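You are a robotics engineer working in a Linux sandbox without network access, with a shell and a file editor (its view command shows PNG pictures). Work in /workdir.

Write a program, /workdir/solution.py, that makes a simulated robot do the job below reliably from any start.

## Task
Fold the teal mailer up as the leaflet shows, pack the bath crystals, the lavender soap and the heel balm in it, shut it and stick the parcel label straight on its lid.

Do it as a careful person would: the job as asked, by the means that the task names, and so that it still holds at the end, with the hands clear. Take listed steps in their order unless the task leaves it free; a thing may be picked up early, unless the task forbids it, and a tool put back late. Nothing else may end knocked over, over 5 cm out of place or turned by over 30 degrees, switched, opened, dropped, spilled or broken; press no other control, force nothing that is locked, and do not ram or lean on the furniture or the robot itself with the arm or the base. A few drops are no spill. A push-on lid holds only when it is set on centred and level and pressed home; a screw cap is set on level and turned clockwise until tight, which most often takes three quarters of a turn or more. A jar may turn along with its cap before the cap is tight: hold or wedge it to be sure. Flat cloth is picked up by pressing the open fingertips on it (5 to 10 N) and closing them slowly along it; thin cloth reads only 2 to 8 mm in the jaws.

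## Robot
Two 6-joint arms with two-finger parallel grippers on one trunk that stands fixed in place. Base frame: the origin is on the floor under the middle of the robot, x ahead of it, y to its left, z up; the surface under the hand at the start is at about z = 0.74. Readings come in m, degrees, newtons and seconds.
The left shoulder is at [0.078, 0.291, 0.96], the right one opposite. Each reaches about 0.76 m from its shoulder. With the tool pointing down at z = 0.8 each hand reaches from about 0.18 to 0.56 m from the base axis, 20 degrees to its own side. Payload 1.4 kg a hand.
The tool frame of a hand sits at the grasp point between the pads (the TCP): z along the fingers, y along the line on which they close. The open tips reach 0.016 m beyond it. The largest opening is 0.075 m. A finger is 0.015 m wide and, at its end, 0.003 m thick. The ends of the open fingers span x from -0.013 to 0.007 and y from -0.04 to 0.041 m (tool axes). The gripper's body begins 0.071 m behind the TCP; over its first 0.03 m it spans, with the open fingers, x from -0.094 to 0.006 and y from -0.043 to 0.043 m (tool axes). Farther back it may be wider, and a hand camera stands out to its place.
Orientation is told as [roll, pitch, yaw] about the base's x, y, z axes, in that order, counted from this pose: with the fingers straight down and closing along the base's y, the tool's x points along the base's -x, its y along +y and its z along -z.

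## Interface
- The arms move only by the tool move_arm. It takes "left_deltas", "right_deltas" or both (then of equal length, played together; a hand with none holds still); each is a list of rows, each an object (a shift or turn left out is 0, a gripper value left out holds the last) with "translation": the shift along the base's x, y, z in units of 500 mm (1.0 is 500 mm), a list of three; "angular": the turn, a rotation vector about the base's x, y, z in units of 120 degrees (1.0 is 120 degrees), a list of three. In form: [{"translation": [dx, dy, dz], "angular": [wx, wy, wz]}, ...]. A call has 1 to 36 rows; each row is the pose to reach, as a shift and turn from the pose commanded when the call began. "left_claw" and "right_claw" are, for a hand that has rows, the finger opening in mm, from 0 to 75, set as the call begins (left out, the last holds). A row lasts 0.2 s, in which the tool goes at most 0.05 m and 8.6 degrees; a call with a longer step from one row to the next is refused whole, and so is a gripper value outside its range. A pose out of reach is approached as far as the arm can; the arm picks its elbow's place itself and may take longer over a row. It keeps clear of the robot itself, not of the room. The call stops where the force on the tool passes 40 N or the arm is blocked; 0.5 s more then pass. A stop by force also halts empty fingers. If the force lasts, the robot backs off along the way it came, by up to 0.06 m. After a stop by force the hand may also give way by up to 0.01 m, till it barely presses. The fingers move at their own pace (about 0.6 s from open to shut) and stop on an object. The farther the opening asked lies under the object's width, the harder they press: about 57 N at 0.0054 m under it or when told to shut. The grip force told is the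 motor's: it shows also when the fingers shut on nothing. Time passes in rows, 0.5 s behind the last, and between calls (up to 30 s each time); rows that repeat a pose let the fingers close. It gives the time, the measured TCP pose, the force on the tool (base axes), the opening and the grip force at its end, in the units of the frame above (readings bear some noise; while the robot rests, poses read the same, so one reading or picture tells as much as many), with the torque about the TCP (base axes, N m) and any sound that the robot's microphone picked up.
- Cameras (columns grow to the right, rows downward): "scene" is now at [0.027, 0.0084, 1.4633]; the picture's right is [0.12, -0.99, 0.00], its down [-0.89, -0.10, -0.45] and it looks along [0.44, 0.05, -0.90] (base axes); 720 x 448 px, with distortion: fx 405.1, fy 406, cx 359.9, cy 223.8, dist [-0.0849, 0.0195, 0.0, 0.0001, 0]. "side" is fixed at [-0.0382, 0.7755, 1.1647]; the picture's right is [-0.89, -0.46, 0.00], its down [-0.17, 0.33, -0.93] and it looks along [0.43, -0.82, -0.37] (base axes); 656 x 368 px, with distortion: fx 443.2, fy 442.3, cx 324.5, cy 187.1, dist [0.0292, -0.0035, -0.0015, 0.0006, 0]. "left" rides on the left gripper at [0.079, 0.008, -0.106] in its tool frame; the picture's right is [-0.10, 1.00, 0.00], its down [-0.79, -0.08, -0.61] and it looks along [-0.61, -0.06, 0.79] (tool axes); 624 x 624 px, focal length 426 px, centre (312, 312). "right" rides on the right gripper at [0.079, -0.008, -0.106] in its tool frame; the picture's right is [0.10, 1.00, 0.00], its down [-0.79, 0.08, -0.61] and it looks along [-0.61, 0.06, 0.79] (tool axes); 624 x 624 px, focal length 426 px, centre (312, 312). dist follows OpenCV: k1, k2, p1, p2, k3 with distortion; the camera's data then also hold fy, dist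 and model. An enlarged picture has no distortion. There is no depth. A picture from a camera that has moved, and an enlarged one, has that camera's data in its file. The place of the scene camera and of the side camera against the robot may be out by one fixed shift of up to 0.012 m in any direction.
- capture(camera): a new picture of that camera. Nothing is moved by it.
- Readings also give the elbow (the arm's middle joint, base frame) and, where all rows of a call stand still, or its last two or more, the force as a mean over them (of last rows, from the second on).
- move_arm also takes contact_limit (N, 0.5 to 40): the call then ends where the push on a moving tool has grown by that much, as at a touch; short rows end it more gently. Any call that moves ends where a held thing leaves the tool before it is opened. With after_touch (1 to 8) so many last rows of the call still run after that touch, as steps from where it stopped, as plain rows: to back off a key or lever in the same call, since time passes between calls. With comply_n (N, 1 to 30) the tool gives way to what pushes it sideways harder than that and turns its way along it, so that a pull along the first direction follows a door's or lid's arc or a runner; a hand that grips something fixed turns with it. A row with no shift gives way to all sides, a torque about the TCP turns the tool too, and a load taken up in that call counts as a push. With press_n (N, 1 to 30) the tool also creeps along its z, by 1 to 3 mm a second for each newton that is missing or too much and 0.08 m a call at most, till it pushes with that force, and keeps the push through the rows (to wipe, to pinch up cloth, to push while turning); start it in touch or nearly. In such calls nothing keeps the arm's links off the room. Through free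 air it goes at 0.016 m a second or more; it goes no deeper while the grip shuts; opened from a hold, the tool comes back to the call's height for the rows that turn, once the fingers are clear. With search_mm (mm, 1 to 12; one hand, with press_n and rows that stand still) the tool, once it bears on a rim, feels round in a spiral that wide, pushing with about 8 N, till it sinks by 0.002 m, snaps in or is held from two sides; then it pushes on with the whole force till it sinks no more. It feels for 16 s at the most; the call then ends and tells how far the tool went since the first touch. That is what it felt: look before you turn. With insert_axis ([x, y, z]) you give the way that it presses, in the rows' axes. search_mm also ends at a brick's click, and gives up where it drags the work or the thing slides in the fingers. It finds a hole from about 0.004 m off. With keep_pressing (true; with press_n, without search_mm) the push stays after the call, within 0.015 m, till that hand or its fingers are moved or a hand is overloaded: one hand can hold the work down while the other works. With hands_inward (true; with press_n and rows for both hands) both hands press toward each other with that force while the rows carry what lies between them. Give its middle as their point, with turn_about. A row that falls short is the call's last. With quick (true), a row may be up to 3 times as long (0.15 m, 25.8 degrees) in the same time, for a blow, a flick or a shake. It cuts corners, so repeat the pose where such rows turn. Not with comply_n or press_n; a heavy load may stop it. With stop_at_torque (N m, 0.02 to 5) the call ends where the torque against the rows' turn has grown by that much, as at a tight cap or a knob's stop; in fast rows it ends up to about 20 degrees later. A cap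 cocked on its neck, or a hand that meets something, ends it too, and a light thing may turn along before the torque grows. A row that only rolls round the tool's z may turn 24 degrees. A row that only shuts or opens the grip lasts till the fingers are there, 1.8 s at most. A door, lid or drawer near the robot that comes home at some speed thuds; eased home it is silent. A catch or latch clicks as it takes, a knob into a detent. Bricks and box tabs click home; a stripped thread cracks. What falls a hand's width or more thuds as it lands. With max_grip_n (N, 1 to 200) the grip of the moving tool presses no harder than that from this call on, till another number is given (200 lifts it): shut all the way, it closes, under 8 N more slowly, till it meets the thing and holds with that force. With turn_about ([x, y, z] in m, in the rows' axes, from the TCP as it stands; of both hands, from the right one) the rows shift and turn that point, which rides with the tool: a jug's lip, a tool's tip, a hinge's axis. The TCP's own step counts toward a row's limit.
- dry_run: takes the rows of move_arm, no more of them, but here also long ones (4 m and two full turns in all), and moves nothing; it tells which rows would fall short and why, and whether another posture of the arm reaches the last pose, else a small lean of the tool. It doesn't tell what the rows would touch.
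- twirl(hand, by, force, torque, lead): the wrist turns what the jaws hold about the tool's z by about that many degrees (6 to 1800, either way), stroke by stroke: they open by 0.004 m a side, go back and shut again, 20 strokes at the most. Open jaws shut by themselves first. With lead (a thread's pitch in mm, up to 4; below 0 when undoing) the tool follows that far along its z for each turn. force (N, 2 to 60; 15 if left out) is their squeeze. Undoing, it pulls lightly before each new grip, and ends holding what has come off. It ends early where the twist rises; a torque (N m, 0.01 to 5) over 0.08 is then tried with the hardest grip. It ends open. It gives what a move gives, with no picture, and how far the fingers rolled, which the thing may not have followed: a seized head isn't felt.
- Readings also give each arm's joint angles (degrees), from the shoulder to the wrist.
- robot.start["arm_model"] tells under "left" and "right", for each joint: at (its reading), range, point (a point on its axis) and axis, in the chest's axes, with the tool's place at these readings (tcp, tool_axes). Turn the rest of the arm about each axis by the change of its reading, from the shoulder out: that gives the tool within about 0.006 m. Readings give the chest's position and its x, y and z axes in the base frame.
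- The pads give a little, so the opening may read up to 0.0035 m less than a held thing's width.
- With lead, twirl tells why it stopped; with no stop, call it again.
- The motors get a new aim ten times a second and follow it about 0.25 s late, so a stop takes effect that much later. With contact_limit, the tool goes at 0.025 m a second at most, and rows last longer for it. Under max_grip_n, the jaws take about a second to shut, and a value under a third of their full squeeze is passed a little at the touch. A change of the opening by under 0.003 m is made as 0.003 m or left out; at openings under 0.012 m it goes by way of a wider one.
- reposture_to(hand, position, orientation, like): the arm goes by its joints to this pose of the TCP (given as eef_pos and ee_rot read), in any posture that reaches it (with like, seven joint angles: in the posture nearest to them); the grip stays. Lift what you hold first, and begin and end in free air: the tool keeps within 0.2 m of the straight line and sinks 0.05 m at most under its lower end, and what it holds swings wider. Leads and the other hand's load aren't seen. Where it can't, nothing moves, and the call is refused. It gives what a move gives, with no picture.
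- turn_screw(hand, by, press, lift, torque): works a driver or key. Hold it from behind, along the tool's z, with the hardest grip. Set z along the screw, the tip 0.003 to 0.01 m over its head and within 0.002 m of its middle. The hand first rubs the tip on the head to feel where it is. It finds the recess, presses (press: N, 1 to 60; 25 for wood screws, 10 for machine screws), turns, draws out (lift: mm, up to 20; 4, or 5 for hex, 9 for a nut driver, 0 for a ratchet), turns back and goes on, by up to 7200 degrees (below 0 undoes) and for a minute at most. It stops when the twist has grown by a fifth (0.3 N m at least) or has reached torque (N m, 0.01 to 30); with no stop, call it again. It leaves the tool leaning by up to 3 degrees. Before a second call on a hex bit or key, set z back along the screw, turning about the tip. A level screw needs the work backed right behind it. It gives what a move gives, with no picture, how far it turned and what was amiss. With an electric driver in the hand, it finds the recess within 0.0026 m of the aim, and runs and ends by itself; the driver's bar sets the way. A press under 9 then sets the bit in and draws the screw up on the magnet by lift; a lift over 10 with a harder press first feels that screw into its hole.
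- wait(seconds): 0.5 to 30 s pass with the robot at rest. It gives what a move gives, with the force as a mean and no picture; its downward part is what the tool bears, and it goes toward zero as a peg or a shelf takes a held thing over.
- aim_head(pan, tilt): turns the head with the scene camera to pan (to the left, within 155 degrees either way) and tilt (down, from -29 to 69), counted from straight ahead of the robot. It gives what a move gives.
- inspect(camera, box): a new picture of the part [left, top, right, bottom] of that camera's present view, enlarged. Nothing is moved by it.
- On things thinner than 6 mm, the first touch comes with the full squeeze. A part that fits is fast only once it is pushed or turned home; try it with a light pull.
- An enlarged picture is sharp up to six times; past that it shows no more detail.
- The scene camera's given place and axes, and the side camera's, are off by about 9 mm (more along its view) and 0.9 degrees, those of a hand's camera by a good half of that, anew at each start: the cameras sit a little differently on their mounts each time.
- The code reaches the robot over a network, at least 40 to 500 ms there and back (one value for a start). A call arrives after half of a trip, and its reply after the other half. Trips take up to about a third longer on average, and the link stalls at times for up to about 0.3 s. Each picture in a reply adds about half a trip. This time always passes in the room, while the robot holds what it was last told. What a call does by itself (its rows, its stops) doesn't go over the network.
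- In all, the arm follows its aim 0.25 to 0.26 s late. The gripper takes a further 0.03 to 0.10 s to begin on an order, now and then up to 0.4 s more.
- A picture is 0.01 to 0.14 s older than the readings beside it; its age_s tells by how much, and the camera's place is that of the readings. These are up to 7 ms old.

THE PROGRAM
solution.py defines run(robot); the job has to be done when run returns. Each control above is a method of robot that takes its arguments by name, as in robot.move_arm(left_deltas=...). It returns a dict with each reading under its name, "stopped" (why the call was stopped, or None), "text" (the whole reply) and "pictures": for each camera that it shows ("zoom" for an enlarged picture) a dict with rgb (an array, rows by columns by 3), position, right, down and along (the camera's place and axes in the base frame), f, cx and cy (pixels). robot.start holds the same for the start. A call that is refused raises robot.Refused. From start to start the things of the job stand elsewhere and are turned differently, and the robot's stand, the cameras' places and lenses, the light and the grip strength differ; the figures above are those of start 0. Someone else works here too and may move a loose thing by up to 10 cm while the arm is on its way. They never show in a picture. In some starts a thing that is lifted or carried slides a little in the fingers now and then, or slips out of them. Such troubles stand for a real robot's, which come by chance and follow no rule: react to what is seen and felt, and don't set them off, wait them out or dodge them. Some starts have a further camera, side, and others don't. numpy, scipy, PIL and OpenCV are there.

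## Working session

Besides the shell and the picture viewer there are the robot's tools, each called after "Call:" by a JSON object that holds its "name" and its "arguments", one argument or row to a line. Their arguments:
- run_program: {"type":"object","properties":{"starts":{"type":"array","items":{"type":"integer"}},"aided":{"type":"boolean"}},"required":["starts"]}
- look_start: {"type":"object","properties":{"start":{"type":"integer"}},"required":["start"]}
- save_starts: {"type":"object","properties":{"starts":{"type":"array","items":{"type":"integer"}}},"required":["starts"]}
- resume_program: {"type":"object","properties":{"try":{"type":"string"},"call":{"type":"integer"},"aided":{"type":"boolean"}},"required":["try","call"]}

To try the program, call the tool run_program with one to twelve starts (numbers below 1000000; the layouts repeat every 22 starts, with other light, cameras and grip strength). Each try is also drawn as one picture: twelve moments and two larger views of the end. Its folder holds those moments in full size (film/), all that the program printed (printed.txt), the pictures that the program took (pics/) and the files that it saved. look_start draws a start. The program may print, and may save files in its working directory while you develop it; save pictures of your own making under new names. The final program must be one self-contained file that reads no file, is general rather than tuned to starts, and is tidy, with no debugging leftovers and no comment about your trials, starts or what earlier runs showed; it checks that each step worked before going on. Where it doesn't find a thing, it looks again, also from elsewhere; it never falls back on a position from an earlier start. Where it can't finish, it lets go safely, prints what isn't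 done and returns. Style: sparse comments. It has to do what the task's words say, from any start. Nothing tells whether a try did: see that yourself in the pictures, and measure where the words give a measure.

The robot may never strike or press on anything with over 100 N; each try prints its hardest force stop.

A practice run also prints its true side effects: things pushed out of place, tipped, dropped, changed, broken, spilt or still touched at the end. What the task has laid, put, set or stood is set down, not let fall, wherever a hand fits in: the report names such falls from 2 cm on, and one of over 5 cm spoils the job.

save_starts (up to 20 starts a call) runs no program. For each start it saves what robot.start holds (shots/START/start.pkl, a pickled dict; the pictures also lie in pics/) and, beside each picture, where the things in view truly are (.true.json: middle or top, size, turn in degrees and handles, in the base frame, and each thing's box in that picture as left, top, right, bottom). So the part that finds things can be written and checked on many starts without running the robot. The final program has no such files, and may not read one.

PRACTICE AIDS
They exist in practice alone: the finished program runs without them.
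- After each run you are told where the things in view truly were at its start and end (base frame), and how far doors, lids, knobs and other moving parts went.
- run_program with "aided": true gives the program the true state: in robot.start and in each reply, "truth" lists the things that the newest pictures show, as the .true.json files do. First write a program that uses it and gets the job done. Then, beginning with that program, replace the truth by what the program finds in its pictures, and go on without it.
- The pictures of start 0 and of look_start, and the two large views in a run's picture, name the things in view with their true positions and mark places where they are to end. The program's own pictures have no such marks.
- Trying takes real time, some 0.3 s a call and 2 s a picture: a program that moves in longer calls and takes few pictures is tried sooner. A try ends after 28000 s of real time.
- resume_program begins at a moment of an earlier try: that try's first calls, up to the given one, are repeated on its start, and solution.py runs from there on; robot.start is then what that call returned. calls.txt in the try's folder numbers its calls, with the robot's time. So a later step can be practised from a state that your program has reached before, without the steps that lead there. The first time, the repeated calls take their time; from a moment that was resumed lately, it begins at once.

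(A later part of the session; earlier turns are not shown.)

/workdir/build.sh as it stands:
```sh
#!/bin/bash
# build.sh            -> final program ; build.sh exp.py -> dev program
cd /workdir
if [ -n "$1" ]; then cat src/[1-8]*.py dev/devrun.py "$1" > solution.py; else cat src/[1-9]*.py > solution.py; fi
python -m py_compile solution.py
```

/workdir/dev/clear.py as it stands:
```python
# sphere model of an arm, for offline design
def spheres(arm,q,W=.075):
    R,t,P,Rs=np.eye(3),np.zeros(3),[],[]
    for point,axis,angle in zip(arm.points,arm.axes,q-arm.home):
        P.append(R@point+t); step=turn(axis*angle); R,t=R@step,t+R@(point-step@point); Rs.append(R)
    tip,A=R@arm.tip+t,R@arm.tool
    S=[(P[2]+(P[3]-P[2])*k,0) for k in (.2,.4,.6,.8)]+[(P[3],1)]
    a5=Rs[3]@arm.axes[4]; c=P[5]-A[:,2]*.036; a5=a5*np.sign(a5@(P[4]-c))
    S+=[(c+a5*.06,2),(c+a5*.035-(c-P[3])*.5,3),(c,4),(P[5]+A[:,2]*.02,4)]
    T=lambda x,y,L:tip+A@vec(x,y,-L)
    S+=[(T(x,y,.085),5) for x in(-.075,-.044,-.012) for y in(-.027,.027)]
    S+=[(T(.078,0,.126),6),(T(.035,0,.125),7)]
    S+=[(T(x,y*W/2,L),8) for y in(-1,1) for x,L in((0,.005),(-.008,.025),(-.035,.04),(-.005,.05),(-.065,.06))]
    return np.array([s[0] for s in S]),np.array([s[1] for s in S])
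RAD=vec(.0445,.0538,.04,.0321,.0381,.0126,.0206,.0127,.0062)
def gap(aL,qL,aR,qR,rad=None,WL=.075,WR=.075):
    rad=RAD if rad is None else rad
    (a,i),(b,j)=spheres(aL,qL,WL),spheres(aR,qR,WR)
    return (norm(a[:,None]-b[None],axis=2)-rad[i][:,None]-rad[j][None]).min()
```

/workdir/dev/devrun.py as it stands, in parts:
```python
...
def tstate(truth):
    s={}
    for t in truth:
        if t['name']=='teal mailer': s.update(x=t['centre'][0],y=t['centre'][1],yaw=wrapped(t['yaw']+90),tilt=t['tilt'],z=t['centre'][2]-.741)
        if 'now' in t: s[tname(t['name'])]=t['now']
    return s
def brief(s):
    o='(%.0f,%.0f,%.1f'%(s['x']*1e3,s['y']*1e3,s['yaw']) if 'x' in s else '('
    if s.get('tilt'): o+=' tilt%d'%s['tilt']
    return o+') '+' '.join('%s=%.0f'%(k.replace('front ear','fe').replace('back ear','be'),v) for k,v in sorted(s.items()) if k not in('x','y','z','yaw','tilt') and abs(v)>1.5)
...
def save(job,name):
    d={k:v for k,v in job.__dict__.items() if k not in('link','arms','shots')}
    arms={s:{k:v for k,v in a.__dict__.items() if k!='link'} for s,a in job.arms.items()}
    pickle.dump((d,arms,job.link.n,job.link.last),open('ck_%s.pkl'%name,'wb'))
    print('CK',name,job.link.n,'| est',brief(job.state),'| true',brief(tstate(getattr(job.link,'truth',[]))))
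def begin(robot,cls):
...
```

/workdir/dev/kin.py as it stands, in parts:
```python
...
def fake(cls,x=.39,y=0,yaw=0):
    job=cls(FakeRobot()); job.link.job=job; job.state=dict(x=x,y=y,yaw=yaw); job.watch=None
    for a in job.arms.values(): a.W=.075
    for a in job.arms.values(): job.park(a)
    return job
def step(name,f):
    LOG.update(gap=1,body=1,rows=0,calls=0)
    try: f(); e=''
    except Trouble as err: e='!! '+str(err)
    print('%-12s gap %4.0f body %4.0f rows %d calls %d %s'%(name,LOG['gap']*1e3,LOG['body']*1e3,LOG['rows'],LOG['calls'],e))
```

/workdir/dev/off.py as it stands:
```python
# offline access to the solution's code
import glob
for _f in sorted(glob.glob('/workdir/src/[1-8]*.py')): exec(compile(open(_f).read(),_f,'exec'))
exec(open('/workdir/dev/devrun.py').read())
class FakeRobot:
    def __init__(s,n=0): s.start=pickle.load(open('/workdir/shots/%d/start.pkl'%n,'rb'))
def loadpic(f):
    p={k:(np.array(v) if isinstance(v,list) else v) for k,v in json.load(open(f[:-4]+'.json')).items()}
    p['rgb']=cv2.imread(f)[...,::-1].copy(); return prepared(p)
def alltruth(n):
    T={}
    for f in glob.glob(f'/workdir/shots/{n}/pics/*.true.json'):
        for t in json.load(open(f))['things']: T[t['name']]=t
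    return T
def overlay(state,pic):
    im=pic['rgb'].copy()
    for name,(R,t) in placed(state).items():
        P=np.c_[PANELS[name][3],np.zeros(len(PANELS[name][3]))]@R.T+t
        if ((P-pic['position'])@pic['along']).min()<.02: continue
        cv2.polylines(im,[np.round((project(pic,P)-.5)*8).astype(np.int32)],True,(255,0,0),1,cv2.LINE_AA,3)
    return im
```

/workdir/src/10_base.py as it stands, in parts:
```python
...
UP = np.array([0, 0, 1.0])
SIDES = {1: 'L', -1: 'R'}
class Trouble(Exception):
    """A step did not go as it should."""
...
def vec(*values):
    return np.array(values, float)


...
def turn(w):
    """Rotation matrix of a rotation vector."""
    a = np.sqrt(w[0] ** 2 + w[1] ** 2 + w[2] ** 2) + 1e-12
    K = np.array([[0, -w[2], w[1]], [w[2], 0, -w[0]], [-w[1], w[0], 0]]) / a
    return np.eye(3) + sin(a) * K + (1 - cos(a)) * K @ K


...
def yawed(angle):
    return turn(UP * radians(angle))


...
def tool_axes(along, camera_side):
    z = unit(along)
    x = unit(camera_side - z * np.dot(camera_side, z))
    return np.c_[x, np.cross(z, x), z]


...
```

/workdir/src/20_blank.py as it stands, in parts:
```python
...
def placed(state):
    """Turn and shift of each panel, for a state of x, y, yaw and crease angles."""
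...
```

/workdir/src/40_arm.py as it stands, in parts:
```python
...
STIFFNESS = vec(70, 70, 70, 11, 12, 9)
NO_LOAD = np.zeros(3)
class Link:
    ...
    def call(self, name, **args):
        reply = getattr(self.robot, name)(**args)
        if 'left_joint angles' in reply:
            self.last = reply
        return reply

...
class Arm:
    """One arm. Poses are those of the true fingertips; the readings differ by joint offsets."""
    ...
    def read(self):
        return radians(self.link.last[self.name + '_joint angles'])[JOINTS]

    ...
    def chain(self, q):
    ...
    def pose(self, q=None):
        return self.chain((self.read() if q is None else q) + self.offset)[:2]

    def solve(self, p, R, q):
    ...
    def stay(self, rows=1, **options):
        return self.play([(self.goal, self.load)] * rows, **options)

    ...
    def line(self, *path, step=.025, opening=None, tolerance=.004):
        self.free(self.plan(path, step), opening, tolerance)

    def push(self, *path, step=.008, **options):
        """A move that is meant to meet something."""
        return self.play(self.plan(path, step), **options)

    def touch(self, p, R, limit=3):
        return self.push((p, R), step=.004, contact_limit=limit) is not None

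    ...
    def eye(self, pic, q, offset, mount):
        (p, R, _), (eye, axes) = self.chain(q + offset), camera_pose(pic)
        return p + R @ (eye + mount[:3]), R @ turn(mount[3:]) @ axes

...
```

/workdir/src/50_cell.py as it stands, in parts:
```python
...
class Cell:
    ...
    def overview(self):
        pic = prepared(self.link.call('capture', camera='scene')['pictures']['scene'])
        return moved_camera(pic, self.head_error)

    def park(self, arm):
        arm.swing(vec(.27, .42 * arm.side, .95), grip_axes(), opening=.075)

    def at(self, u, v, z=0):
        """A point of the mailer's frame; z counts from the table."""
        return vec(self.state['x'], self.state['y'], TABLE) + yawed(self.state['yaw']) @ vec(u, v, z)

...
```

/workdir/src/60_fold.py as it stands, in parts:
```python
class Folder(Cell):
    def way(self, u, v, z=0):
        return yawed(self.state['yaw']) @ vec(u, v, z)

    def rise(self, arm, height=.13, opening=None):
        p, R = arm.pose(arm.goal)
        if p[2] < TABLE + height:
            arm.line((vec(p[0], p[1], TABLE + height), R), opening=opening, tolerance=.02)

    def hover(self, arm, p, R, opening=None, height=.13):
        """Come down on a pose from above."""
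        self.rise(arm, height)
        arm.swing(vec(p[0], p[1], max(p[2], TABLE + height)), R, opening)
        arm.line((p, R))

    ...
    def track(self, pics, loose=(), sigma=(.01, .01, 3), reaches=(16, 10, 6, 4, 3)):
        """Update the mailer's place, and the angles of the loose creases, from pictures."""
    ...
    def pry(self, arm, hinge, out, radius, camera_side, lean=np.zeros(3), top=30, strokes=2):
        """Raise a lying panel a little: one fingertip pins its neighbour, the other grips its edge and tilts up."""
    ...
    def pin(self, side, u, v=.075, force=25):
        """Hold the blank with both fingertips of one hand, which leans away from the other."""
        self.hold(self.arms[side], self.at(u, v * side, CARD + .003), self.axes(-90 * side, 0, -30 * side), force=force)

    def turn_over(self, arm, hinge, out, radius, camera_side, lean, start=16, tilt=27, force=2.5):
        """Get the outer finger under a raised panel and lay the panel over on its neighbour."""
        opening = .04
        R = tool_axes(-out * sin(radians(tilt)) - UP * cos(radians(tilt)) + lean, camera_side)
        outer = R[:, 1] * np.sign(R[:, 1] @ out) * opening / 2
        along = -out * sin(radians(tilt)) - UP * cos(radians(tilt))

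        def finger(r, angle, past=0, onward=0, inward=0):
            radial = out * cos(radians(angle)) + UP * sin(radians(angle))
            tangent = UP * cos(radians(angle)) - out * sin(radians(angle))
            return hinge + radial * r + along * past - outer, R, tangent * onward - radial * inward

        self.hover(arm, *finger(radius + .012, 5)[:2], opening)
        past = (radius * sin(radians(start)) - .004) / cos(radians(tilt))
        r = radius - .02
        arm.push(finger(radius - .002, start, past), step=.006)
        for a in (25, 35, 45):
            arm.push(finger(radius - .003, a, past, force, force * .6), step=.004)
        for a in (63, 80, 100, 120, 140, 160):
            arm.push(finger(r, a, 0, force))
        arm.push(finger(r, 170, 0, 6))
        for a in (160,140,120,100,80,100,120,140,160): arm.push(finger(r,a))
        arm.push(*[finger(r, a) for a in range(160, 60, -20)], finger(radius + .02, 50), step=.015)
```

View /workdir/runs/040_start0/film.png

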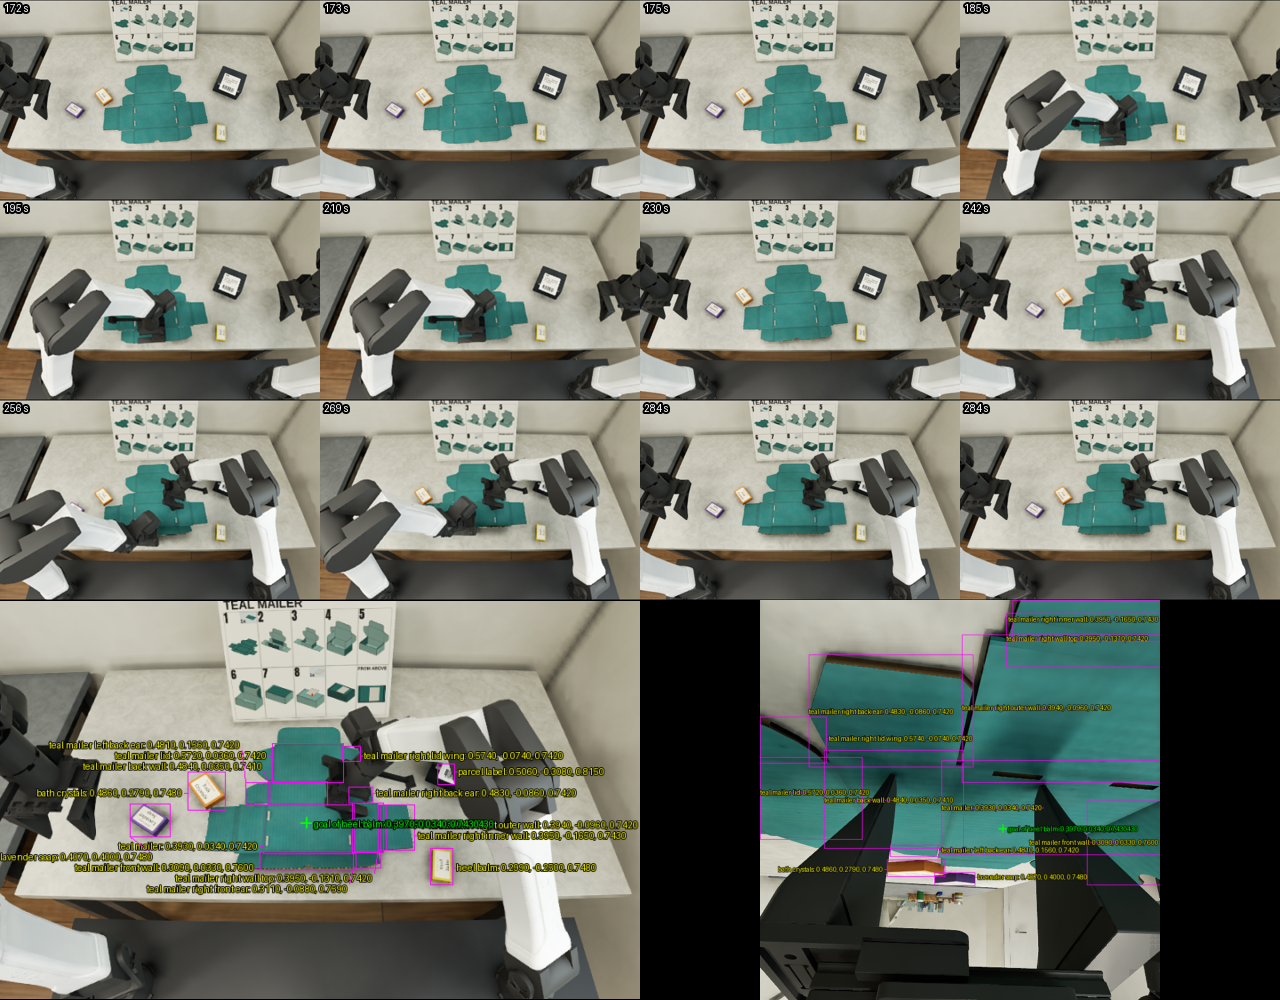

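```bash
cd /workdir
python - <<'EOF'
s=open('src/40_arm.py').read()
s=s.replace('''    def touch(self, p, R, limit=3):''','''    def follow(self, stops, most=12, gain=.7):
        """Work along (point, axes, load, frame) stops; the load that was missing turns on with the frame."""
        extra = np.zeros(3)
        for p, R, load, frame in stops:
            stop = self.push((p, R, load + frame @ extra))
            if stop:
                raise Trouble(f'the {self.name} arm was stopped: {stop}')
            J = self.chain(self.goal)[2][:3]
            extra += gain * frame.T @ np.linalg.solve(J / STIFFNESS @ J.T + 1e-3 * np.eye(3), p - self.pose()[0])
            extra *= min(1, most / norm(extra))

    def touch(self, p, R, limit=3):''')
open('src/40_arm.py','w').write(s)
s=open('src/60_fold.py').read()
s=s[:s.index('    def turn_over(')]+'''    def turn_over(self, arm, hinge, out, radius, length, camera_side, lean, start=16, end=168, tilt=27, dwell=2):
        """Get the outer finger under a raised panel and lay the panel over on its neighbour."""
        opening, r = .04, radius - .011
        along = -out * sin(radians(tilt)) - UP * cos(radians(tilt))
        R = tool_axes(along + lean, camera_side)
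        outer = R[:, 1] * np.sign(R[:, 1] @ out) * opening / 2
        axis = np.cross(out, UP)

        def finger(r, angle, past=0, share=0, inward=0):
            frame = turn(axis * radians(angle))
            force = share * crease_moment(angle, length) / r
            return hinge + frame @ out * r + along * past - outer, R, frame @ (UP - out * inward) * force, frame

        self.hover(arm, *finger(radius + .014, 7)[:2], opening)
        past = min(.011, (radius * sin(radians(start)) - .007) / cos(radians(tilt)))
        arm.push(finger(radius + .003, start, past)[:3], step=.006)
        angles = np.linspace(start, end, int((end - start) / 11) + 2)
        arm.follow([finger(radius - .001, a, past, 1, .4) if a < 90 - tilt else finger(r, a, 0, 1) for a in angles])
        self.link.call('wait', seconds=dwell)
        arm.push(*[finger(r, a, 0, share)[:3] for a, share in zip(np.linspace(end, .5 * end, 5), (1, .7, .4, .1, 0))],
                 finger(radius + .025, .5 * end - 25)[:3], step=.012)
'''
s='''

def crease_moment(angle, length):
    return length * (.22 + .013 * angle)


'''+s.lstrip('\n')
open('src/60_fold.py','w').write(s)
EOF
cat > dev/e.py <<'EOF'
RESUME='040_start0/ck_pried.pkl'
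def run(robot):
    job=begin(robot,Folder); L,R=job.arms[1],job.arms[-1]
    job.pin(-1,.052)
    job.verbose=True
    job.turn_over(L,job.at(-.059,.05),job.way(-1,0),.063,.19,job.way(0,1),job.way(0,-.3))
    job.verbose=False
    job.rise(L); job.park(L)
    job.state['front']=85
    job.track([job.overview()],['front'])
    save(job,'front')
EOF
./build.sh dev/e.py
```

```text
(no output)
```

Call:
{"name": "resume_program", "arguments": {
  "try": "040_start0",
  "call": 98,
  "aided": true
}}

```text
start 0: the program ran to its end; ended at 281 s after 28 calls; force stops 0; side effects: gift box is still touched; gift box back is still touched; picture: runs/041_start0/film.png
truly, at the start (base frame, m): teal mailer middle [0.345, 0.034, 0.741], turned -94.0 degrees; bath crystals middle [0.48, 0.276, 0.748], turned -140.0 degrees; teal mailer inside top [0.349, 0.034, 0.743], turned -94.0 degrees; lavender soap middle [0.407, 0.4, 0.748], turned 60.0 degrees; heel balm middle [0.299, -0.25, 0.748], turned -10.0 degrees; parcel label middle [0.506, -0.308, 0.815], turned -117.0 degrees; teal mailer right front ear middle [0.249, -0.081, 0.741], turned to -0.0 degrees (shut 90.0, open 0.0); teal mailer right outer wall middle [0.338, -0.096, 0.741], turned to -0.0 degrees (shut 90.0, open 0.0); teal mailer right wall top middle [0.335, -0.13, 0.741], turned to 0.0 degrees (shut 90.0, open 0.0); teal mailer front wall middle [0.255, 0.04, 0.741], turned to 0.0 degrees (shut 90.0, open 0.0); teal mailer left front ear middle [0.264, 0.161, 0.741], turned to -0.0 degrees (shut 90.0, open 0.0); teal mailer left outer wall middle [0.353, 0.164, 0.741], turned to -0.0 degrees (shut 90.0, open 0.0); teal mailer right inner wall middle [0.333, -0.165, 0.741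], turned to 0.0 degrees (shut 90.0, open 0.0); teal mailer left wall top middle [0.356, 0.199, 0.741], turned to 0.0 degrees (shut 90.0, open 0.0); teal mailer left inner wall middle [0.358, 0.233, 0.741], turned to 0.0 degrees (shut 90.0, open 0.0); teal mailer right back ear middle [0.427, -0.092, 0.741], turned to 0.0 degrees (shut 90.0, open 0.0)
truly, at the end (base frame, m): teal mailer middle [0.389, 0.032, 0.742], turned -88.0 degrees; bath crystals middle [0.48, 0.276, 0.748], turned -140.0 degrees; teal mailer inside top [0.393, 0.032, 0.743], turned -88.0 degrees; lavender soap middle [0.407, 0.4, 0.748], turned 60.0 degrees; heel balm middle [0.299, -0.25, 0.748], turned -10.0 degrees; parcel label middle [0.506, -0.308, 0.815], turned -117.0 degrees; teal mailer right back ear middle [0.483, -0.086, 0.742], turned to 0.4 degrees (shut 90.0, open 0.0); teal mailer right outer wall middle [0.394, -0.098, 0.742], turned to 0.1 degrees (shut 90.0, open 0.0); teal mailer back wall middle [0.48, 0.035, 0.741], turned to -0.0 degrees (shut 90.0, open 0.0); teal mailer right wall top middle [0.396, -0.133, 0.742], turned to 0.0 degrees (shut 90.0, open 0.0); teal mailer right inner wall middle [0.397, -0.167, 0.742], turned to 0.0 degrees (shut 90.0, open 0.0); teal mailer right lid wing middle [0.574, -0.072, 0.742], turned to 0.4 degrees (shut 90.0, open 0.0); teal mailer right front ear middle [0.319, -0.086, 0.773], turned to -42.2 degrees (shut 90.0, open 0.0); teal mailer front wall middle [0.332, 0.029, 0.773], turned to 93.2 degrees (shut 90.0, open 0.0); teal mailer lid middle [0.568, 0.039, 0.741], turned to 0.0 degrees (shut 90.0, open 0.0); teal mailer left back ear middle [0.473, 0.156, 0.742], turned to 0.0 degrees (shut 90.0, open 0.0)
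truly, parts that move: teal mailer right front ear turns from 90 (shut) to 0 (open) degrees: -0 at the start, -77.8 to -0 on the way, -42.2 at the end; teal mailer right outer wall turns from 90 (shut) to 0 (open) degrees: -0 at the start, -0 to 0.4 on the way, 0.1 at the end; teal mailer right wall top turns from 90 (shut) to 0 (open) degrees: 0 at the start, 0 to 0 on the way, 0 at the end; teal mailer front wall turns from 90 (shut) to 0 (open) degrees: 0 at the start, 0 to 161.1 on the way, 93.2 at the end; teal mailer left front ear turns from 90 (shut) to 0 (open) degrees: -0 at the start, -77.8 to -0 on the way, -42.2 at the end; teal mailer left outer wall turns from 90 (shut) to 0 (open) degrees: -0 at the start, -0 to 0.2 on the way, 0.1 at the end; teal mailer right inner wall turns from 90 (shut) to 0 (open) degrees: 0 at the start, 0 to 0 on the way, 0 at the end; teal mailer left wall top turns from 90 (shut) to 0 (open) degrees: 0 at the start, 0 to 0.1 on the way, 0 at the end
104 l -118,50,130 at -115,51,129 F1,-2,-1 w39.2  (386,29,4.0) front=16
105 l -118,50,18 at -117,52,17 F-0,1,1 w39.2  (386,29,4.0) front=16
106 l -100,50,17 at -98,49,17 F-1,0,1 w39.4  (386,29,4.0) front=16
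107 l -96,50,16 at -96,49,17 F-3,1,1 w39.4  (386,29,4.0) front=16
108 l -92,50,27 at -91,49,26 F-2,0,-1 w39.6  (386,29,4.0) front=26
109 l -85,50,37 at -85,51,35 F-2,-0,-3 w39.6  (386,29,4.0) front=36
110 l -77,50,46 at -78,52,43 F-2,-0,-5 w39.6  (387,30,3.0) front=43
111 l -68,50,53 at -67,52,52 F-4,1,-3 w39.6  (388,31,3.0) front=55
112 l -59,50,58 at -56,53,59 F-4,1,-5 w39.6  (388,31,3.0 tilt1) front=65
113 l -49,50,60 at -46,54,61 F-5,2,-2 w39.6  (389,31,2.0 tilt1) front=78
114 l -39,50,61 at -35,54,62 F-6,2,-2 w39.6  (389,31,2.0 tilt1) front=91
115 l -30,50,60 at -25,53,61 F-6,5,0 w39.6  (389,31,2.0) front=103
116 l -20,50,57 at -15,51,59 F-5,2,1 w39.6  (389,32,2.0) front=114
117 l -12,50,52 at -6,51,54 F-4,2,3 w39.4  (389,32,2.0) front=126
118 l -4,50,46 at -0,51,48 F-4,3,5 w39.4  (389,32,2.0) front=136 feL=-2 feR=-2
119 l 2,50,38 at 3,50,43 F-7,4,10 w39.4  (389,32,2.0) front=142 feL=-13 feR=-13
120 l 7,50,29 at 6,50,38 F-9,5,17 w39.4  (389,32,2.0) front=148 feL=-29 feR=-29
121 l 10,50,20 at 9,50,27 F-7,4,19 w38.9  (389,32,2.0) front=161 feL=-77 feR=-77
123 l -87,50,85 at -85,50,84 F0,-1,-0 w39.2  (389,32,2.0) front=93 feL=-42 feR=-42
track (388,32,2.7) front=85 0.784
CK front 126 | est (388,32,2.7) front=85 | true (389,32,2.0) front=93 feR=-42
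```

```bash
cd /workdir; cat > dev/e.py <<'EOF'
RESUME='040_start0/ck_pried.pkl'
def run(robot):
    job=begin(robot,Folder); L,R=job.arms[1],job.arms[-1]
    job.pin(-1,.052)
    T=lambda:print(brief(tstate(job.link.truth)),L.force())
    hinge,out=job.at(-.059,.05),job.way(-1,0)
    real=job.link.call
    def call(name,**k):
        if name=='wait':
            T()
            for _ in range(N): real('wait',seconds=30)
            T(); return
        return real(name,**k)
    job.link.call=call
    for N,start,end in((0,16,85),(1,45,85),(6,45,85),(0,45,130),(4,70,130)):
        job.turn_over(L,hinge,out,.063,.19,job.way(0,1),job.way(0,-.3),start=start,end=end)
        real('wait',seconds=2); print('N',N,'released',end=' '); T()
        job.rise(L)
EOF
./build.sh dev/e.py
```

```text
(no output)
```

Call:
{"name": "resume_program", "arguments": {
  "try": "040_start0",
  "call": 98,
  "aided": true
}}

```text
start 0: the program ran to its end; ended at 699 s after 89 calls; force stops 0; side effects: gift box is still touched; gift box back is still touched; picture: runs/042_start0/film.png
truly, at the start (base frame, m): teal mailer middle [0.345, 0.034, 0.741], turned -94.0 degrees; bath crystals middle [0.48, 0.276, 0.748], turned -140.0 degrees; teal mailer inside top [0.349, 0.034, 0.743], turned -94.0 degrees; lavender soap middle [0.407, 0.4, 0.748], turned 60.0 degrees; heel balm middle [0.299, -0.25, 0.748], turned -10.0 degrees; parcel label middle [0.506, -0.308, 0.815], turned -117.0 degrees; teal mailer right front ear middle [0.249, -0.081, 0.741], turned to -0.0 degrees (shut 90.0, open 0.0); teal mailer right outer wall middle [0.338, -0.096, 0.741], turned to -0.0 degrees (shut 90.0, open 0.0); teal mailer right wall top middle [0.335, -0.13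, 0.741], turned to 0.0 degrees (shut 90.0, open 0.0); teal mailer front wall middle [0.255, 0.04, 0.741], turned to 0.0 degrees (shut 90.0, open 0.0); teal mailer left front ear middle [0.264, 0.161, 0.741], turned to -0.0 degrees (shut 90.0, open 0.0); teal mailer left outer wall middle [0.353, 0.164, 0.741], turned to -0.0 degrees (shut 90.0, open 0.0); teal mailer right inner wall middle [0.333, -0.165, 0.741], turned to 0.0 degrees (shut 90.0, open 0.0); teal mailer left wall top middle [0.356, 0.199, 0.741], turned to 0.0 degrees (shut 90.0, open 0.0); teal mailer left inner wall middle [0.358, 0.233, 0.741], turned to 0.0 degrees (shut 90.0, open 0.0); teal mailer right back ear middle [0.427, -0.092, 0.741], turned to 0.0 degrees (shut 90.0, open 0.0)
truly, at the end (base frame, m): teal mailer middle [0.392, 0.033, 0.742], turned -88.0 degrees; bath crystals middle [0.482, 0.277, 0.748], turned -140.0 degrees; teal mailer inside top [0.396, 0.033, 0.743], turned -88.0 degrees; lavender soap middle [0.407, 0.4, 0.748], turned 60.0 degrees; heel balm middle [0.299, -0.25, 0.748], turned -10.0 degrees; parcel label middle [0.506, -0.308, 0.815], turned -117.0 degrees; teal mailer right back ear middle [0.485, -0.085, 0.742], turned to 0.3 degrees (shut 90.0, open 0.0); teal mailer right outer wall middle [0.396, -0.097, 0.742], turned to 0.2 degrees (shut 90.0, open 0.0); teal mailer back wall middle [0.483, 0.036, 0.741], turned to -0.0 degrees (shut 90.0, open 0.0); teal mailer right wall top middle [0.397, -0.132, 0.742], turned to 0.0 degrees (shut 90.0, open 0.0); teal mailer right front ear middle [0.329, -0.09, 0.771], turned to 0.0 degrees (shut 90.0, open 0.0); teal mailer right inner wall middle [0.398, -0.166, 0.742], turned to -0.0 degrees (shut 90.0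, open 0.0); teal mailer right lid wing middle [0.575, -0.072, 0.742], turned to 0.3 degrees (shut 90.0, open 0.0); teal mailer front wall middle [0.325, 0.031, 0.772], turned to 75.8 degrees (shut 90.0, open 0.0); teal mailer left front ear middle [0.322, 0.152, 0.771], turned to 0.0 degrees (shut 90.0, open 0.0); teal mailer lid middle [0.571, 0.039, 0.741], turned to 0.0 degrees (shut 90.0, open 0.0)
truly, parts that move: teal mailer right front ear turns from 90 (shut) to 0 (open) degrees: -0 at the start, -0 to -0 on the way, 0 at the end; teal mailer right outer wall turns from 90 (shut) to 0 (open) degrees: -0 at the start, -0 to 0.3 on the way, 0.2 at the end; teal mailer right wall top turns from 90 (shut) to 0 (open) degrees: 0 at the start, 0 to 0 on the way, 0 at the end; teal mailer front wall turns from 90 (shut) to 0 (open) degrees: 0 at the start, 0 to 127.9 on the way, 75.8 at the end; teal mailer left front ear turns from 90 (shut) to 0 (open) degrees: -0 at the start, -0 to -0 on the way, 0 at the end; teal mailer left outer wall turns from 90 (shut) to 0 (open) degrees: -0 at the start, -0 to 0.2 on the way, 0.1 at the end; teal mailer right inner wall turns from 90 (shut) to 0 (open) degrees: 0 at the start, 0 to 0 on the way, -0 at the end; teal mailer left wall top turns from 90 (shut) to 0 (open) degrees: 0 at the start, 0 to 0 on the way, 0 at the end
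(388,31,3.0) front=85 [-4.5  1.2 -0.9]
(388,31,3.0) front=85 [-4.5  1.2 -0.9]
N 0 released (388,31,3.0) front=39 [ 1.  -0.9 -0.6]
(389,31,3.0) front=82 [-4.4 -0.2 -0.7]
(389,32,2.0) front=82 [-3.8 -0.6 -0.3]
N 1 released (389,32,2.0) front=40 [ 0.7 -1.  -1.2]
(389,32,2.0) front=83 [-3.7  0.2  1.2]
(391,33,2.0) front=85 [-3.  -0.4  1.2]
N 6 released (391,33,2.0) front=41 [ 0.8 -0.9 -0.5]
(392,33,2.0) front=125 [-3.8  0.4  3.3]
(392,33,2.0) front=125 [-3.8  0.4  3.3]
N 0 released (392,33,2.0) front=65 [ 1.  -0.6 -0.8]
(392,33,2.0) front=124 [-4.3  1.2  3.6]
(392,33,2.0) front=128 [-0.9  0.   1.9]
N 4 released (392,33,2.0) front=76 [ 0.8 -0.8 -0.7]
```

```bash
cd /workdir; sed -i 's/for N,start,end in(.*):$/for N,start,end in((0,16,108),(4,50,108),(0,55,132),(1,65,132),(1,70,132),(4,70,132),(0,70,132)):/' dev/e.py; grep "for N" dev/e.py; ./build.sh dev/e.py
```

```text
    for N,start,end in((0,16,108),(4,50,108),(0,55,132),(1,65,132),(1,70,132),(4,70,132),(0,70,132)):
```

Call:
{"name": "resume_program", "arguments": {
  "try": "040_start0",
  "call": 98,
  "aided": true
}}

```text
start 0: the program ran to its end; ended at 726 s after 121 calls; force stops 0; side effects: gift box is still touched; gift box back is still touched; picture: runs/043_start0/film.png
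truly, at the start (base frame, m): teal mailer middle [0.345, 0.034, 0.741], turned -94.0 degrees; bath crystals middle [0.48, 0.276, 0.748], turned -140.0 degrees; teal mailer inside top [0.349, 0.034, 0.743], turned -94.0 degrees; lavender soap middle [0.407, 0.4, 0.748], turned 60.0 degrees; heel balm middle [0.299, -0.25, 0.748], turned -10.0 degrees; parcel label middle [0.506, -0.308, 0.815], turned -117.0 degrees; teal mailer right front ear middle [0.249, -0.081, 0.741], turned to -0.0 degrees (shut 90.0, open 0.0); teal mailer right outer wall middle [0.338, -0.096, 0.741], turned to -0.0 degrees (shut 90.0, open 0.0); teal mailer right wall top middle [0.335, -0.13, 0.741], turned to 0.0 degrees (shut 90.0, open 0.0); teal mailer front wall middle [0.255, 0.04, 0.741], turned to 0.0 degrees (shut 90.0, open 0.0); teal mailer left front ear middle [0.264, 0.161, 0.741], turned to -0.0 degrees (shut 90.0, open 0.0); teal mailer left outer wall middle [0.353, 0.164, 0.741], turned to -0.0 degrees (shut 90.0, open 0.0); teal mailer right inner wall middle [0.333, -0.165, 0.741], turned to 0.0 degrees (shut 90.0, open 0.0); teal mailer left wall top middle [0.356, 0.199, 0.741], turned to 0.0 degrees (shut 90.0, open 0.0); teal mailer left inner wall middle [0.358, 0.233, 0.741], turned to 0.0 degrees (shut 90.0, open 0.0); teal mailer right back ear middle [0.427, -0.092, 0.741], turned to 0.0 degrees (shut 90.0, open 0.0)
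truly, at the end (base frame, m): teal mailer middle [0.391, 0.033, 0.742], turned -88.0 degrees; bath crystals middle [0.48, 0.276, 0.748], turned -140.0 degrees; teal mailer inside top [0.395, 0.033, 0.743], turned -88.0 degrees; lavender soap middle [0.407, 0.4, 0.748], turned 60.0 degrees; heel balm middle [0.299, -0.25, 0.748], turned -10.0 degrees; parcel label middle [0.506, -0.308, 0.815], turned -117.0 degrees; teal mailer right back ear middle [0.484, -0.085, 0.742], turned to 0.6 degrees (shut 90.0, open 0.0); teal mailer right outer wall middle [0.396, -0.097, 0.742], turned to 0.0 degrees (shut 90.0, open 0.0); teal mailer back wall middle [0.481, 0.036, 0.741], turned to -0.0 degrees (shut 90.0, open 0.0); teal mailer right wall top middle [0.397, -0.132, 0.742], turned to 0.0 degrees (shut 90.0, open 0.0); teal mailer right front ear middle [0.33, -0.091, 0.771], turned to -0.4 degrees (shut 90.0, open 0.0); teal mailer right inner wall middle [0.398, -0.166, 0.742], turned to -0.0 degrees (shut 90.0, open 0.0); teal mailer right lid wing middle [0.575, -0.071, 0.742], turned to 0.6 degrees (shut 90.0, open 0.0); teal mailer front wall middle [0.326, 0.03, 0.772], turned to 78.9 degrees (shut 90.0, open 0.0); teal mailer left front ear middle [0.321, 0.151, 0.771], turned to -0.4 degrees (shut 90.0, open 0.0); teal mailer lid middle [0.57, 0.04, 0.741], turned to 0.0 degrees (shut 90.0, open 0.0)
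truly, parts that move: teal mailer right front ear turns from 90 (shut) to 0 (open) degrees: -0 at the start, -0.4 to -0 on the way, -0.4 at the end; teal mailer right outer wall turns from 90 (shut) to 0 (open) degrees: -0 at the start, -0 to 0.7 on the way, 0 at the end; teal mailer right wall top turns from 90 (shut) to 0 (open) degrees: 0 at the start, 0 to 0 on the way, 0 at the end; teal mailer front wall turns from 90 (shut) to 0 (open) degrees: 0 at the start, 0 to 132.8 on the way, 78.9 at the end; teal mailer left front ear turns from 90 (shut) to 0 (open) degrees: -0 at the start, -0.4 to -0 on the way, -0.4 at the end; teal mailer left outer wall turns from 90 (shut) to 0 (open) degrees: -0 at the start, -0 to 0.2 on the way, -0 at the end; teal mailer right inner wall turns from 90 (shut) to 0 (open) degrees: 0 at the start, 0 to 0 on the way, -0 at the end; teal mailer left wall top turns from 90 (shut) to 0 (open) degrees: 0 at the start, 0 to 0 on the way, 0 at the end
(388,31,3.0) front=115 [-3.8  1.  -0.2]
(388,31,3.0) front=115 [-3.8  1.  -0.2]
N 0 released (388,31,3.0) front=60 [ 1.  -0.3 -0.6]
(389,31,3.0) front=109 [-2.7 -0.5  1.2]
(389,31,3.0) front=110 [-1.8 -0.2  2.7]
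N 4 released (389,31,3.0) front=60 [ 0.5 -1.7 -0.8]
(389,32,3.0) front=129 [-3.4 -0.1  3.4]
(389,32,3.0) front=129 [-3.4 -0.1  3.4]
N 0 released (389,32,3.0) front=71 [ 0.5 -0.6 -1.8]
(390,32,3.0) front=131 [-2.8 -0.3  2.8]
(390,32,2.0) front=132 [-3.4  0.2  2.3]
N 1 released (390,32,2.0) front=78 [ 1.2 -1.2  0.3]
(390,32,2.0) front=129 [-3.7  1.1  2.8]
(390,32,2.0) front=130 [-3.3  0.6  2. ]
N 1 released (390,32,2.0) front=78 [ 1.   0.6 -0.6]
(390,32,2.0) front=131 [-4.   0.6  2.1]
(391,33,2.0) front=133 [-2.2 -1.8  2.7]
N 4 released (391,33,2.0) front=79 [ 0.5 -1.3 -0.8]
(391,33,2.0) front=131 [-3.   0.3  1.7]
(391,33,2.0) front=131 [-3.   0.3  1.7]
N 0 released (391,33,2.0) front=79 [ 0.5 -1.6 -0.3]
```

```bash
cd /workdir
cat >> src/60_fold.py <<'EOF'

    def twist(self, arm, name, point, peak, dwell=20):
        """Pinch a standing ear from above at a point of the flat blank, and turn it about its crease."""
        def hand(angle, lift=0):
            R, t = placed({**self.state, name: angle})[name]
            along, outward = R @ vec(-np.sign(point[0]), 0, 0), R @ vec(0, np.sign(point[1]), 0)
            return R @ vec(*point, 0) + t - along * lift, tool_axes(along, -outward)

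        start = self.state.get(name, 0)
        self.hover(arm, *hand(start, .04), .03)
        arm.line(hand(start), tolerance=.003)
        arm.stay(opening=0, max_grip_n=30)
        arm.follow([(*hand(a), NO_LOAD, yawed(0)) for a in np.linspace(start, peak, int(abs(peak - start) / 25) + 2)[1:]], 5)
        self.link.call('wait', seconds=dwell)
        rest = peak - 55
        arm.push(*[hand(a) for a in np.linspace(peak, rest, 5)], step=.012)
        arm.stay(2, opening=.03)
        arm.line(hand(rest, .06), tolerance=.02)
        self.state[name] = rest
EOF
cat > dev/t.py <<'EOF'
exec(open('/workdir/dev/kin.py').read())
for x,y in((.39,.03),(.41,-.075),(.39,.13),(.41,0)):
    print(x,y)
    job=fake(Folder,x,y); L,R=job.arms[1],job.arms[-1]
    step('pinR',lambda:job.pin(-1,.052))
    step('front',lambda:job.turn_over(L,job.at(-.059,.05),job.way(-1,0),.063,.19,job.way(0,1),job.way(0,-.3),end=140))
    job.state['front']=85
    step('earL',lambda:job.twist(L,'front earL',(-.089,.135),152))
    step('swap',lambda:(job.rise(R),job.park(R),job.pin(1,.052)))
    step('earR',lambda:job.twist(R,'front earR',(-.089,-.135),152))
EOF
python dev/t.py
```

```text
0.39 0.03
pinR         gap  395 body   54 rows 43 calls 5 
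front        gap   53 body   63 rows 66 calls 17 
earL         gap   32 body   90 rows 94 calls 15 
swap         gap   67 body   54 rows 74 calls 8 
earR         gap 1000 body 1000 rows 0 calls 0 !! the right hand cannot reach [ 0.325 -0.105  0.87 ]
0.41 -0.075
pinR         gap  502 body   54 rows 43 calls 5 
front        gap   53 body   63 rows 67 calls 17 
earL         gap  111 body  137 rows 3 calls 1 !! the left hand cannot reach [0.345 0.06  0.87 ]
swap         gap  111 body   54 rows 64 calls 8 
earR         gap   32 body   90 rows 75 calls 14 
0.39 0.13
pinR         gap  298 body   54 rows 48 calls 5 
front        gap   53 body   63 rows 65 calls 17 
earL         gap   32 body   90 rows 94 calls 15 
swap         gap   79 body   54 rows 79 calls 8 
earR         gap 1000 body 1000 rows 0 calls 0 !! the right hand cannot reach [ 0.325 -0.005  0.87 ]
0.41 0
pinR         gap  429 body   54 rows 43 calls 5 
front        gap   53 body   63 rows 66 calls 17 
earL         gap   31 body   90 rows 94 calls 15 
swap         gap   65 body   54 rows 75 calls 8 
earR         gap   31 body   90 rows 75 calls 14 
```

```bash
cd /workdir; python - <<'EOF'
s=open('src/60_fold.py').read()
s=s.replace('''        start = self.state.get(name, 0)
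        self.hover(arm, *hand(start, .04), .03)
        arm.line(hand(start), tolerance=.003)
        arm.stay(opening=0, max_grip_n=30)
''','''        now = self.state.get(name, 0)
        start = max(now, 30)
        self.hover(arm, hand(now, .04)[0], hand(start)[1], .036)
        arm.line((hand(now)[0], hand(start)[1]), tolerance=.003)
        arm.push(hand(start), step=.004, opening=0, max_grip_n=30)
''')
open('src/60_fold.py','w').write(s)
EOF
sed -i "s/job.pin(1,.052)/job.pin(1,.02,.13)/" dev/t.py; python dev/t.py | grep -E "^0|ear"
cat > dev/e.py <<'EOF'
RESUME='040_start0/ck_pried.pkl'
def run(robot):
    job=begin(robot,Folder); L,R=job.arms[1],job.arms[-1]
    job.pin(-1,.052)
    job.turn_over(L,job.at(-.059,.05),job.way(-1,0),.063,.19,job.way(0,1),job.way(0,-.3),end=141,dwell=25)
    job.rise(L); job.park(L); job.rise(R); job.park(R)
    job.state['front']=85
    job.track([job.overview()],['front','front earL','front earR'])
    save(job,'front')
    job.pin(-1,.02,.13)
    job.verbose=True
    job.twist(L,'front earL',(-.089,.135),152)
    job.verbose=False
    job.rise(L); job.park(L); job.rise(R); job.park(R)
    job.pin(1,.02,.13)
    job.verbose=True
    job.twist(R,'front earR',(-.089,-.135),152)
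    job.verbose=False
    job.rise(L); job.park(L); job.rise(R); job.park(R)
    job.track([job.overview()],['front','front earL','front earR'])
    save(job,'ears')
EOF
./build.sh dev/e.py
```

```text
0.39 0.03
earL         gap   32 body   95 rows 89 calls 13 
earR         gap   69 body   95 rows 70 calls 12 
0.41 -0.075
earL         gap   26 body   95 rows 89 calls 13 
earR         gap   69 body   95 rows 70 calls 12 
0.39 0.13
earL         gap   32 body   95 rows 89 calls 13 
earR         gap   68 body   95 rows 74 calls 12 
0.41 0
earL         gap   31 body   95 rows 89 calls 13 
earR         gap   69 body   95 rows 70 calls 12 
```

Call:
{"name": "resume_program", "arguments": {
  "try": "040_start0",
  "call": 98,
  "aided": true
}}

```text
start 0: the program ran to its end; ended at 453 s after 76 calls; force stops 0; side effects: none; picture: runs/044_start0/film.png
truly, at the start (base frame, m): teal mailer middle [0.345, 0.034, 0.741], turned -94.0 degrees; bath crystals middle [0.48, 0.276, 0.748], turned -140.0 degrees; teal mailer inside top [0.349, 0.034, 0.743], turned -94.0 degrees; lavender soap middle [0.407, 0.4, 0.748], turned 60.0 degrees; heel balm middle [0.299, -0.25, 0.748], turned -10.0 degrees; parcel label middle [0.506, -0.308, 0.815], turned -117.0 degrees; teal mailer right front ear middle [0.249, -0.081, 0.741], turned to -0.0 degrees (shut 90.0, open 0.0); teal mailer right outer wall middle [0.338, -0.096, 0.741], turned to -0.0 degrees (shut 90.0, open 0.0); teal mailer right wall top middle [0.335, -0.13, 0.741], turned to 0.0 degrees (shut 90.0, open 0.0); teal mailer front wall middle [0.255, 0.04, 0.741], turned to 0.0 degrees (shut 90.0, open 0.0); teal mailer left front ear middle [0.264, 0.161, 0.741], turned to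 -0.0 degrees (shut 90.0, open 0.0); teal mailer left outer wall middle [0.353, 0.164, 0.741], turned to -0.0 degrees (shut 90.0, open 0.0); teal mailer right inner wall middle [0.333, -0.165, 0.741], turned to 0.0 degrees (shut 90.0, open 0.0); teal mailer left wall top middle [0.356, 0.199, 0.741], turned to 0.0 degrees (shut 90.0, open 0.0); teal mailer left inner wall middle [0.358, 0.233, 0.741], turned to 0.0 degrees (shut 90.0, open 0.0); teal mailer right back ear middle [0.427, -0.092, 0.741], turned to 0.0 degrees (shut 90.0, open 0.0)
truly, at the end (base frame, m): teal mailer middle [0.37, 0.022, 0.742], turned -89.0 degrees; bath crystals middle [0.48, 0.276, 0.748], turned -140.0 degrees; teal mailer inside top [0.374, 0.022, 0.743], turned -89.0 degrees; lavender soap middle [0.407, 0.4, 0.748], turned 60.0 degrees; heel balm middle [0.299, -0.25, 0.748], turned -10.0 degrees; parcel label middle [0.506, -0.308, 0.815], turned -117.0 degrees; teal mailer left inner wall middle [0.365, 0.221, 0.742], turned to -0.0 degrees (shut 90.0, open 0.0); teal mailer left wall top middle [0.366, 0.187, 0.742], turned to 0.2 degrees (shut 90.0, open 0.0); label feeder middle [0.536, -0.324, 0.777], turned -117.0 degrees; teal mailer right inner wall middle [0.375, -0.177, 0.742], turned to 0.0 degrees (shut 90.0, open 0.0); teal mailer left outer wall middle [0.367, 0.152, 0.742], turned to -0.0 degrees (shut 90.0, open 0.0); teal mailer left front ear middle [0.332, 0.115, 0.774], turned to 90.8 degrees (shut 90.0, open 0.0); teal mailer right wall top middle [0.374, -0.143, 0.742], turned to 0.3 degrees (shut 90.0, open 0.0); teal mailer left back ear middle [0.456, 0.145, 0.742], turned to 0.0 degrees (shut 90.0, open 0.0); teal mailer right outer wall middle [0.373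, -0.108, 0.742], turned to 0.0 degrees (shut 90.0, open 0.0); teal mailer right front ear middle [0.336, -0.073, 0.774], turned to 91.6 degrees (shut 90.0, open 0.0)
truly, parts that move: teal mailer right front ear turns from 90 (shut) to 0 (open) degrees: -0 at the start, -11.6 to 153 on the way, 91.6 at the end; teal mailer right outer wall turns from 90 (shut) to 0 (open) degrees: -0 at the start, -0 to 1.4 on the way, 0 at the end; teal mailer right wall top turns from 90 (shut) to 0 (open) degrees: 0 at the start, 0 to 0.3 on the way, 0.3 at the end; teal mailer front wall turns from 90 (shut) to 0 (open) degrees: 0 at the start, 0 to 140.4 on the way, 84.1 at the end; teal mailer left front ear turns from 90 (shut) to 0 (open) degrees: -0 at the start, -11.6 to 151.7 on the way, 90.8 at the end; teal mailer left outer wall turns from 90 (shut) to 0 (open) degrees: -0 at the start, -0 to 0.7 on the way, -0 at the end; teal mailer right inner wall turns from 90 (shut) to 0 (open) degrees: 0 at the start, 0 to 0 on the way, 0 at the end; teal mailer left wall top turns from 90 (shut) to 0 (open) degrees: 0 at the start, 0 to 0.2 on the way, 0.2 at the end
track (378,27,1.4) front=88 0.983
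CK front 127 | est (378,27,1.4) front=88 | true (379,26,1.0) 
133 l -62,135,130 at -64,137,129 F1,0,0 w36.1  (379,26,1.0) front=84
134 l -62,135,71 at -61,135,71 F-0,-0,-0 w36.1  (379,26,1.0) front=84
135 l -61,135,31 at -62,136,32 F0,-0,1 w36.1  (379,26,1.0) front=84
136 l -40,130,32 at -41,132,31 F-2,1,1 w2.4  (379,26,1.0) front=88 feL=31
137 l -28,118,33 at -27,119,32 F1,1,-1 w2.2  (379,26,1.0) feL=54
138 l -21,103,33 at -21,104,32 F-1,1,-0 w2.2  (379,26,1.0) front=88 feL=78
139 l -21,86,33 at -21,85,33 F-1,-1,0 w2.4  (379,26,1.0 tilt1) front=88 feL=102
140 l -28,71,33 at -28,69,32 F-1,1,-1 w2.4  (379,26,1.0) front=88 feL=127
141 l -41,60,32 at -41,58,31 F1,-1,-2 w2.4  (379,26,1.0) front=88 feL=151
143 l -20,90,33 at -19,91,32 F2,-2,-1 w2.2  (379,26,1.0) front=88 feL=98
144 l -20,90,33 at -20,91,32 F0,-1,-0 w30.4  (379,26,1.0) front=84 feL=91
145 l -23,90,93 at -23,91,91 F1,-1,-0 w30.4  (379,26,1.0) front=84 feL=91
155 r -63,-135,130 at -58,-136,124 F-0,0,1 w36.1  (373,21,-1.0) feL=91
156 r -63,-135,71 at -61,-136,70 F-1,-0,1 w36.1  (373,21,-1.0) front=84 feL=91
157 r -61,-135,31 at -64,-137,31 F-0,-1,0 w36.1  (373,21,-1.0) front=84 feL=91 feR=2
158 r -61,-135,31 at -63,-136,30 F-2,-0,1 w36.1  (373,21,-1.0) front=84 feL=91 feR=3
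159 r -61,-135,31 at -63,-136,30 F-1,-0,0 w36.1  (373,21,-1.0) front=84 feL=91 feR=4
160 r -40,-130,32 at -47,-134,31 F-3,-2,0 w2.4  (373,21,-1.0) feL=91 feR=34
161 r -28,-118,33 at -34,-121,30 F-3,-1,-1 w2.2  (373,21,-1.0) feL=91 feR=57
162 r -21,-103,33 at -26,-104,31 F-4,-2,0 w2.2  (373,21,-1.0) front=90 feL=91 feR=81
163 r -21,-86,33 at -25,-87,32 F-2,1,-0 w2.2  (374,21,-1.0 tilt1) front=90 feL=91 feR=105
164 r -28,-71,33 at -30,-71,32 F-1,1,-0 w2.2  (375,21,0.0 tilt1) front=90 feL=91 feR=128
165 r -41,-60,32 at -44,-59,31 F-2,0,-0 w2.2  (375,20,0.0) front=90 feL=91 feR=152
167 r -20,-90,33 at -21,-92,31 F2,2,-0 w2.2  (375,20,0.0) front=89 feL=91 feR=99
168 r -20,-90,33 at -22,-92,31 F0,-0,-0 w30.4  (375,20,0.0) front=84 feL=91 feR=92
169 r -23,-90,93 at -20,-88,92 F-0,-0,-1 w30.4  (375,20,0.0) front=84 feL=91 feR=92
track (369,23,1.8) front=91 feL=97 feR=97 0.977
CK ears 174 | est (369,23,1.8) front=91 feL=97 feR=97 | true (370,22,1.0) feL=91 feR=92
```

```bash
cd /workdir
cat >> src/60_fold.py <<'EOF'

    def clear(self, *arms):
        for arm in arms or self.arms.values():
            self.rise(arm)
            self.park(arm)

    def back_ear(self, side):
        arm, name = self.arms[side], 'back ear' + SIDES[side]
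        self.pry(arm, self.at(.085, .095 * side), self.way(0, side), .054, self.way(-1, 0), self.way(.3, 0))
        self.clear(arm)
        self.pin(-side, .02, .13)
        self.track([self.overview()], [name])
        self.turn_over(arm, self.at(.085, .095 * side), self.way(0, side), .054, .059, self.way(-1, 0), self.way(.25, 0),
                       start=self.state[name], end=152, tilt=33, dwell=20)
        self.state[name] = 90
        self.clear()
        self.track([self.overview()], [name])
EOF
cat > dev/t.py <<'EOF'
exec(open('/workdir/dev/kin.py').read())
Folder.track=lambda s,p,loose=():s.state.update({k:s.state.get(k,16) for k in loose})
Folder.overview=lambda s:None
for x,y in((.37,.03),(.41,-.075),(.39,.13),(.41,0),(.41,.13)):
    print(x,y)
    job=fake(Folder,x,y); L,R=job.arms[1],job.arms[-1]
    step('earL',lambda:job.back_ear(1))
    step('earR',lambda:job.back_ear(-1))
EOF
python dev/t.py
```

```text
0.37 0.03
earL         gap  127 body   54 rows 292 calls 37 
earR         gap  127 body   54 rows 299 calls 37 
0.41 -0.075
earL         gap  402 body   74 rows 39 calls 3 !! the left hand cannot reach [0.495 0.041 0.753]
earR         gap   17 body   54 rows 303 calls 38 
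0.39 0.13
earL         gap  127 body   54 rows 286 calls 37 
earR         gap  341 body   74 rows 41 calls 3 !! the right hand cannot reach [0.475 0.016 0.75 ]
0.41 0
earL         gap  127 body   54 rows 299 calls 37 
earR         gap  127 body   54 rows 299 calls 37 
0.41 0.13
earL         gap  127 body   54 rows 289 calls 37 
earR         gap  351 body   74 rows 41 calls 3 !! the right hand cannot reach [0.495 0.017 0.747]
```

```bash
cd /workdir; cat > dev/e.py <<'EOF'
RESUME='044_start0/ck_ears.pkl'
def run(robot):
    job=begin(robot,Folder); L,R=job.arms[1],job.arms[-1]
    job.state.update({'front':84,'front earL':91,'front earR':91})
    job.verbose=True
    job.back_ear(1)
    job.verbose=False
    save(job,'bl')
    job.back_ear(-1)
    save(job,'br')
EOF
./build.sh dev/e.py
```

```text
(no output)
```

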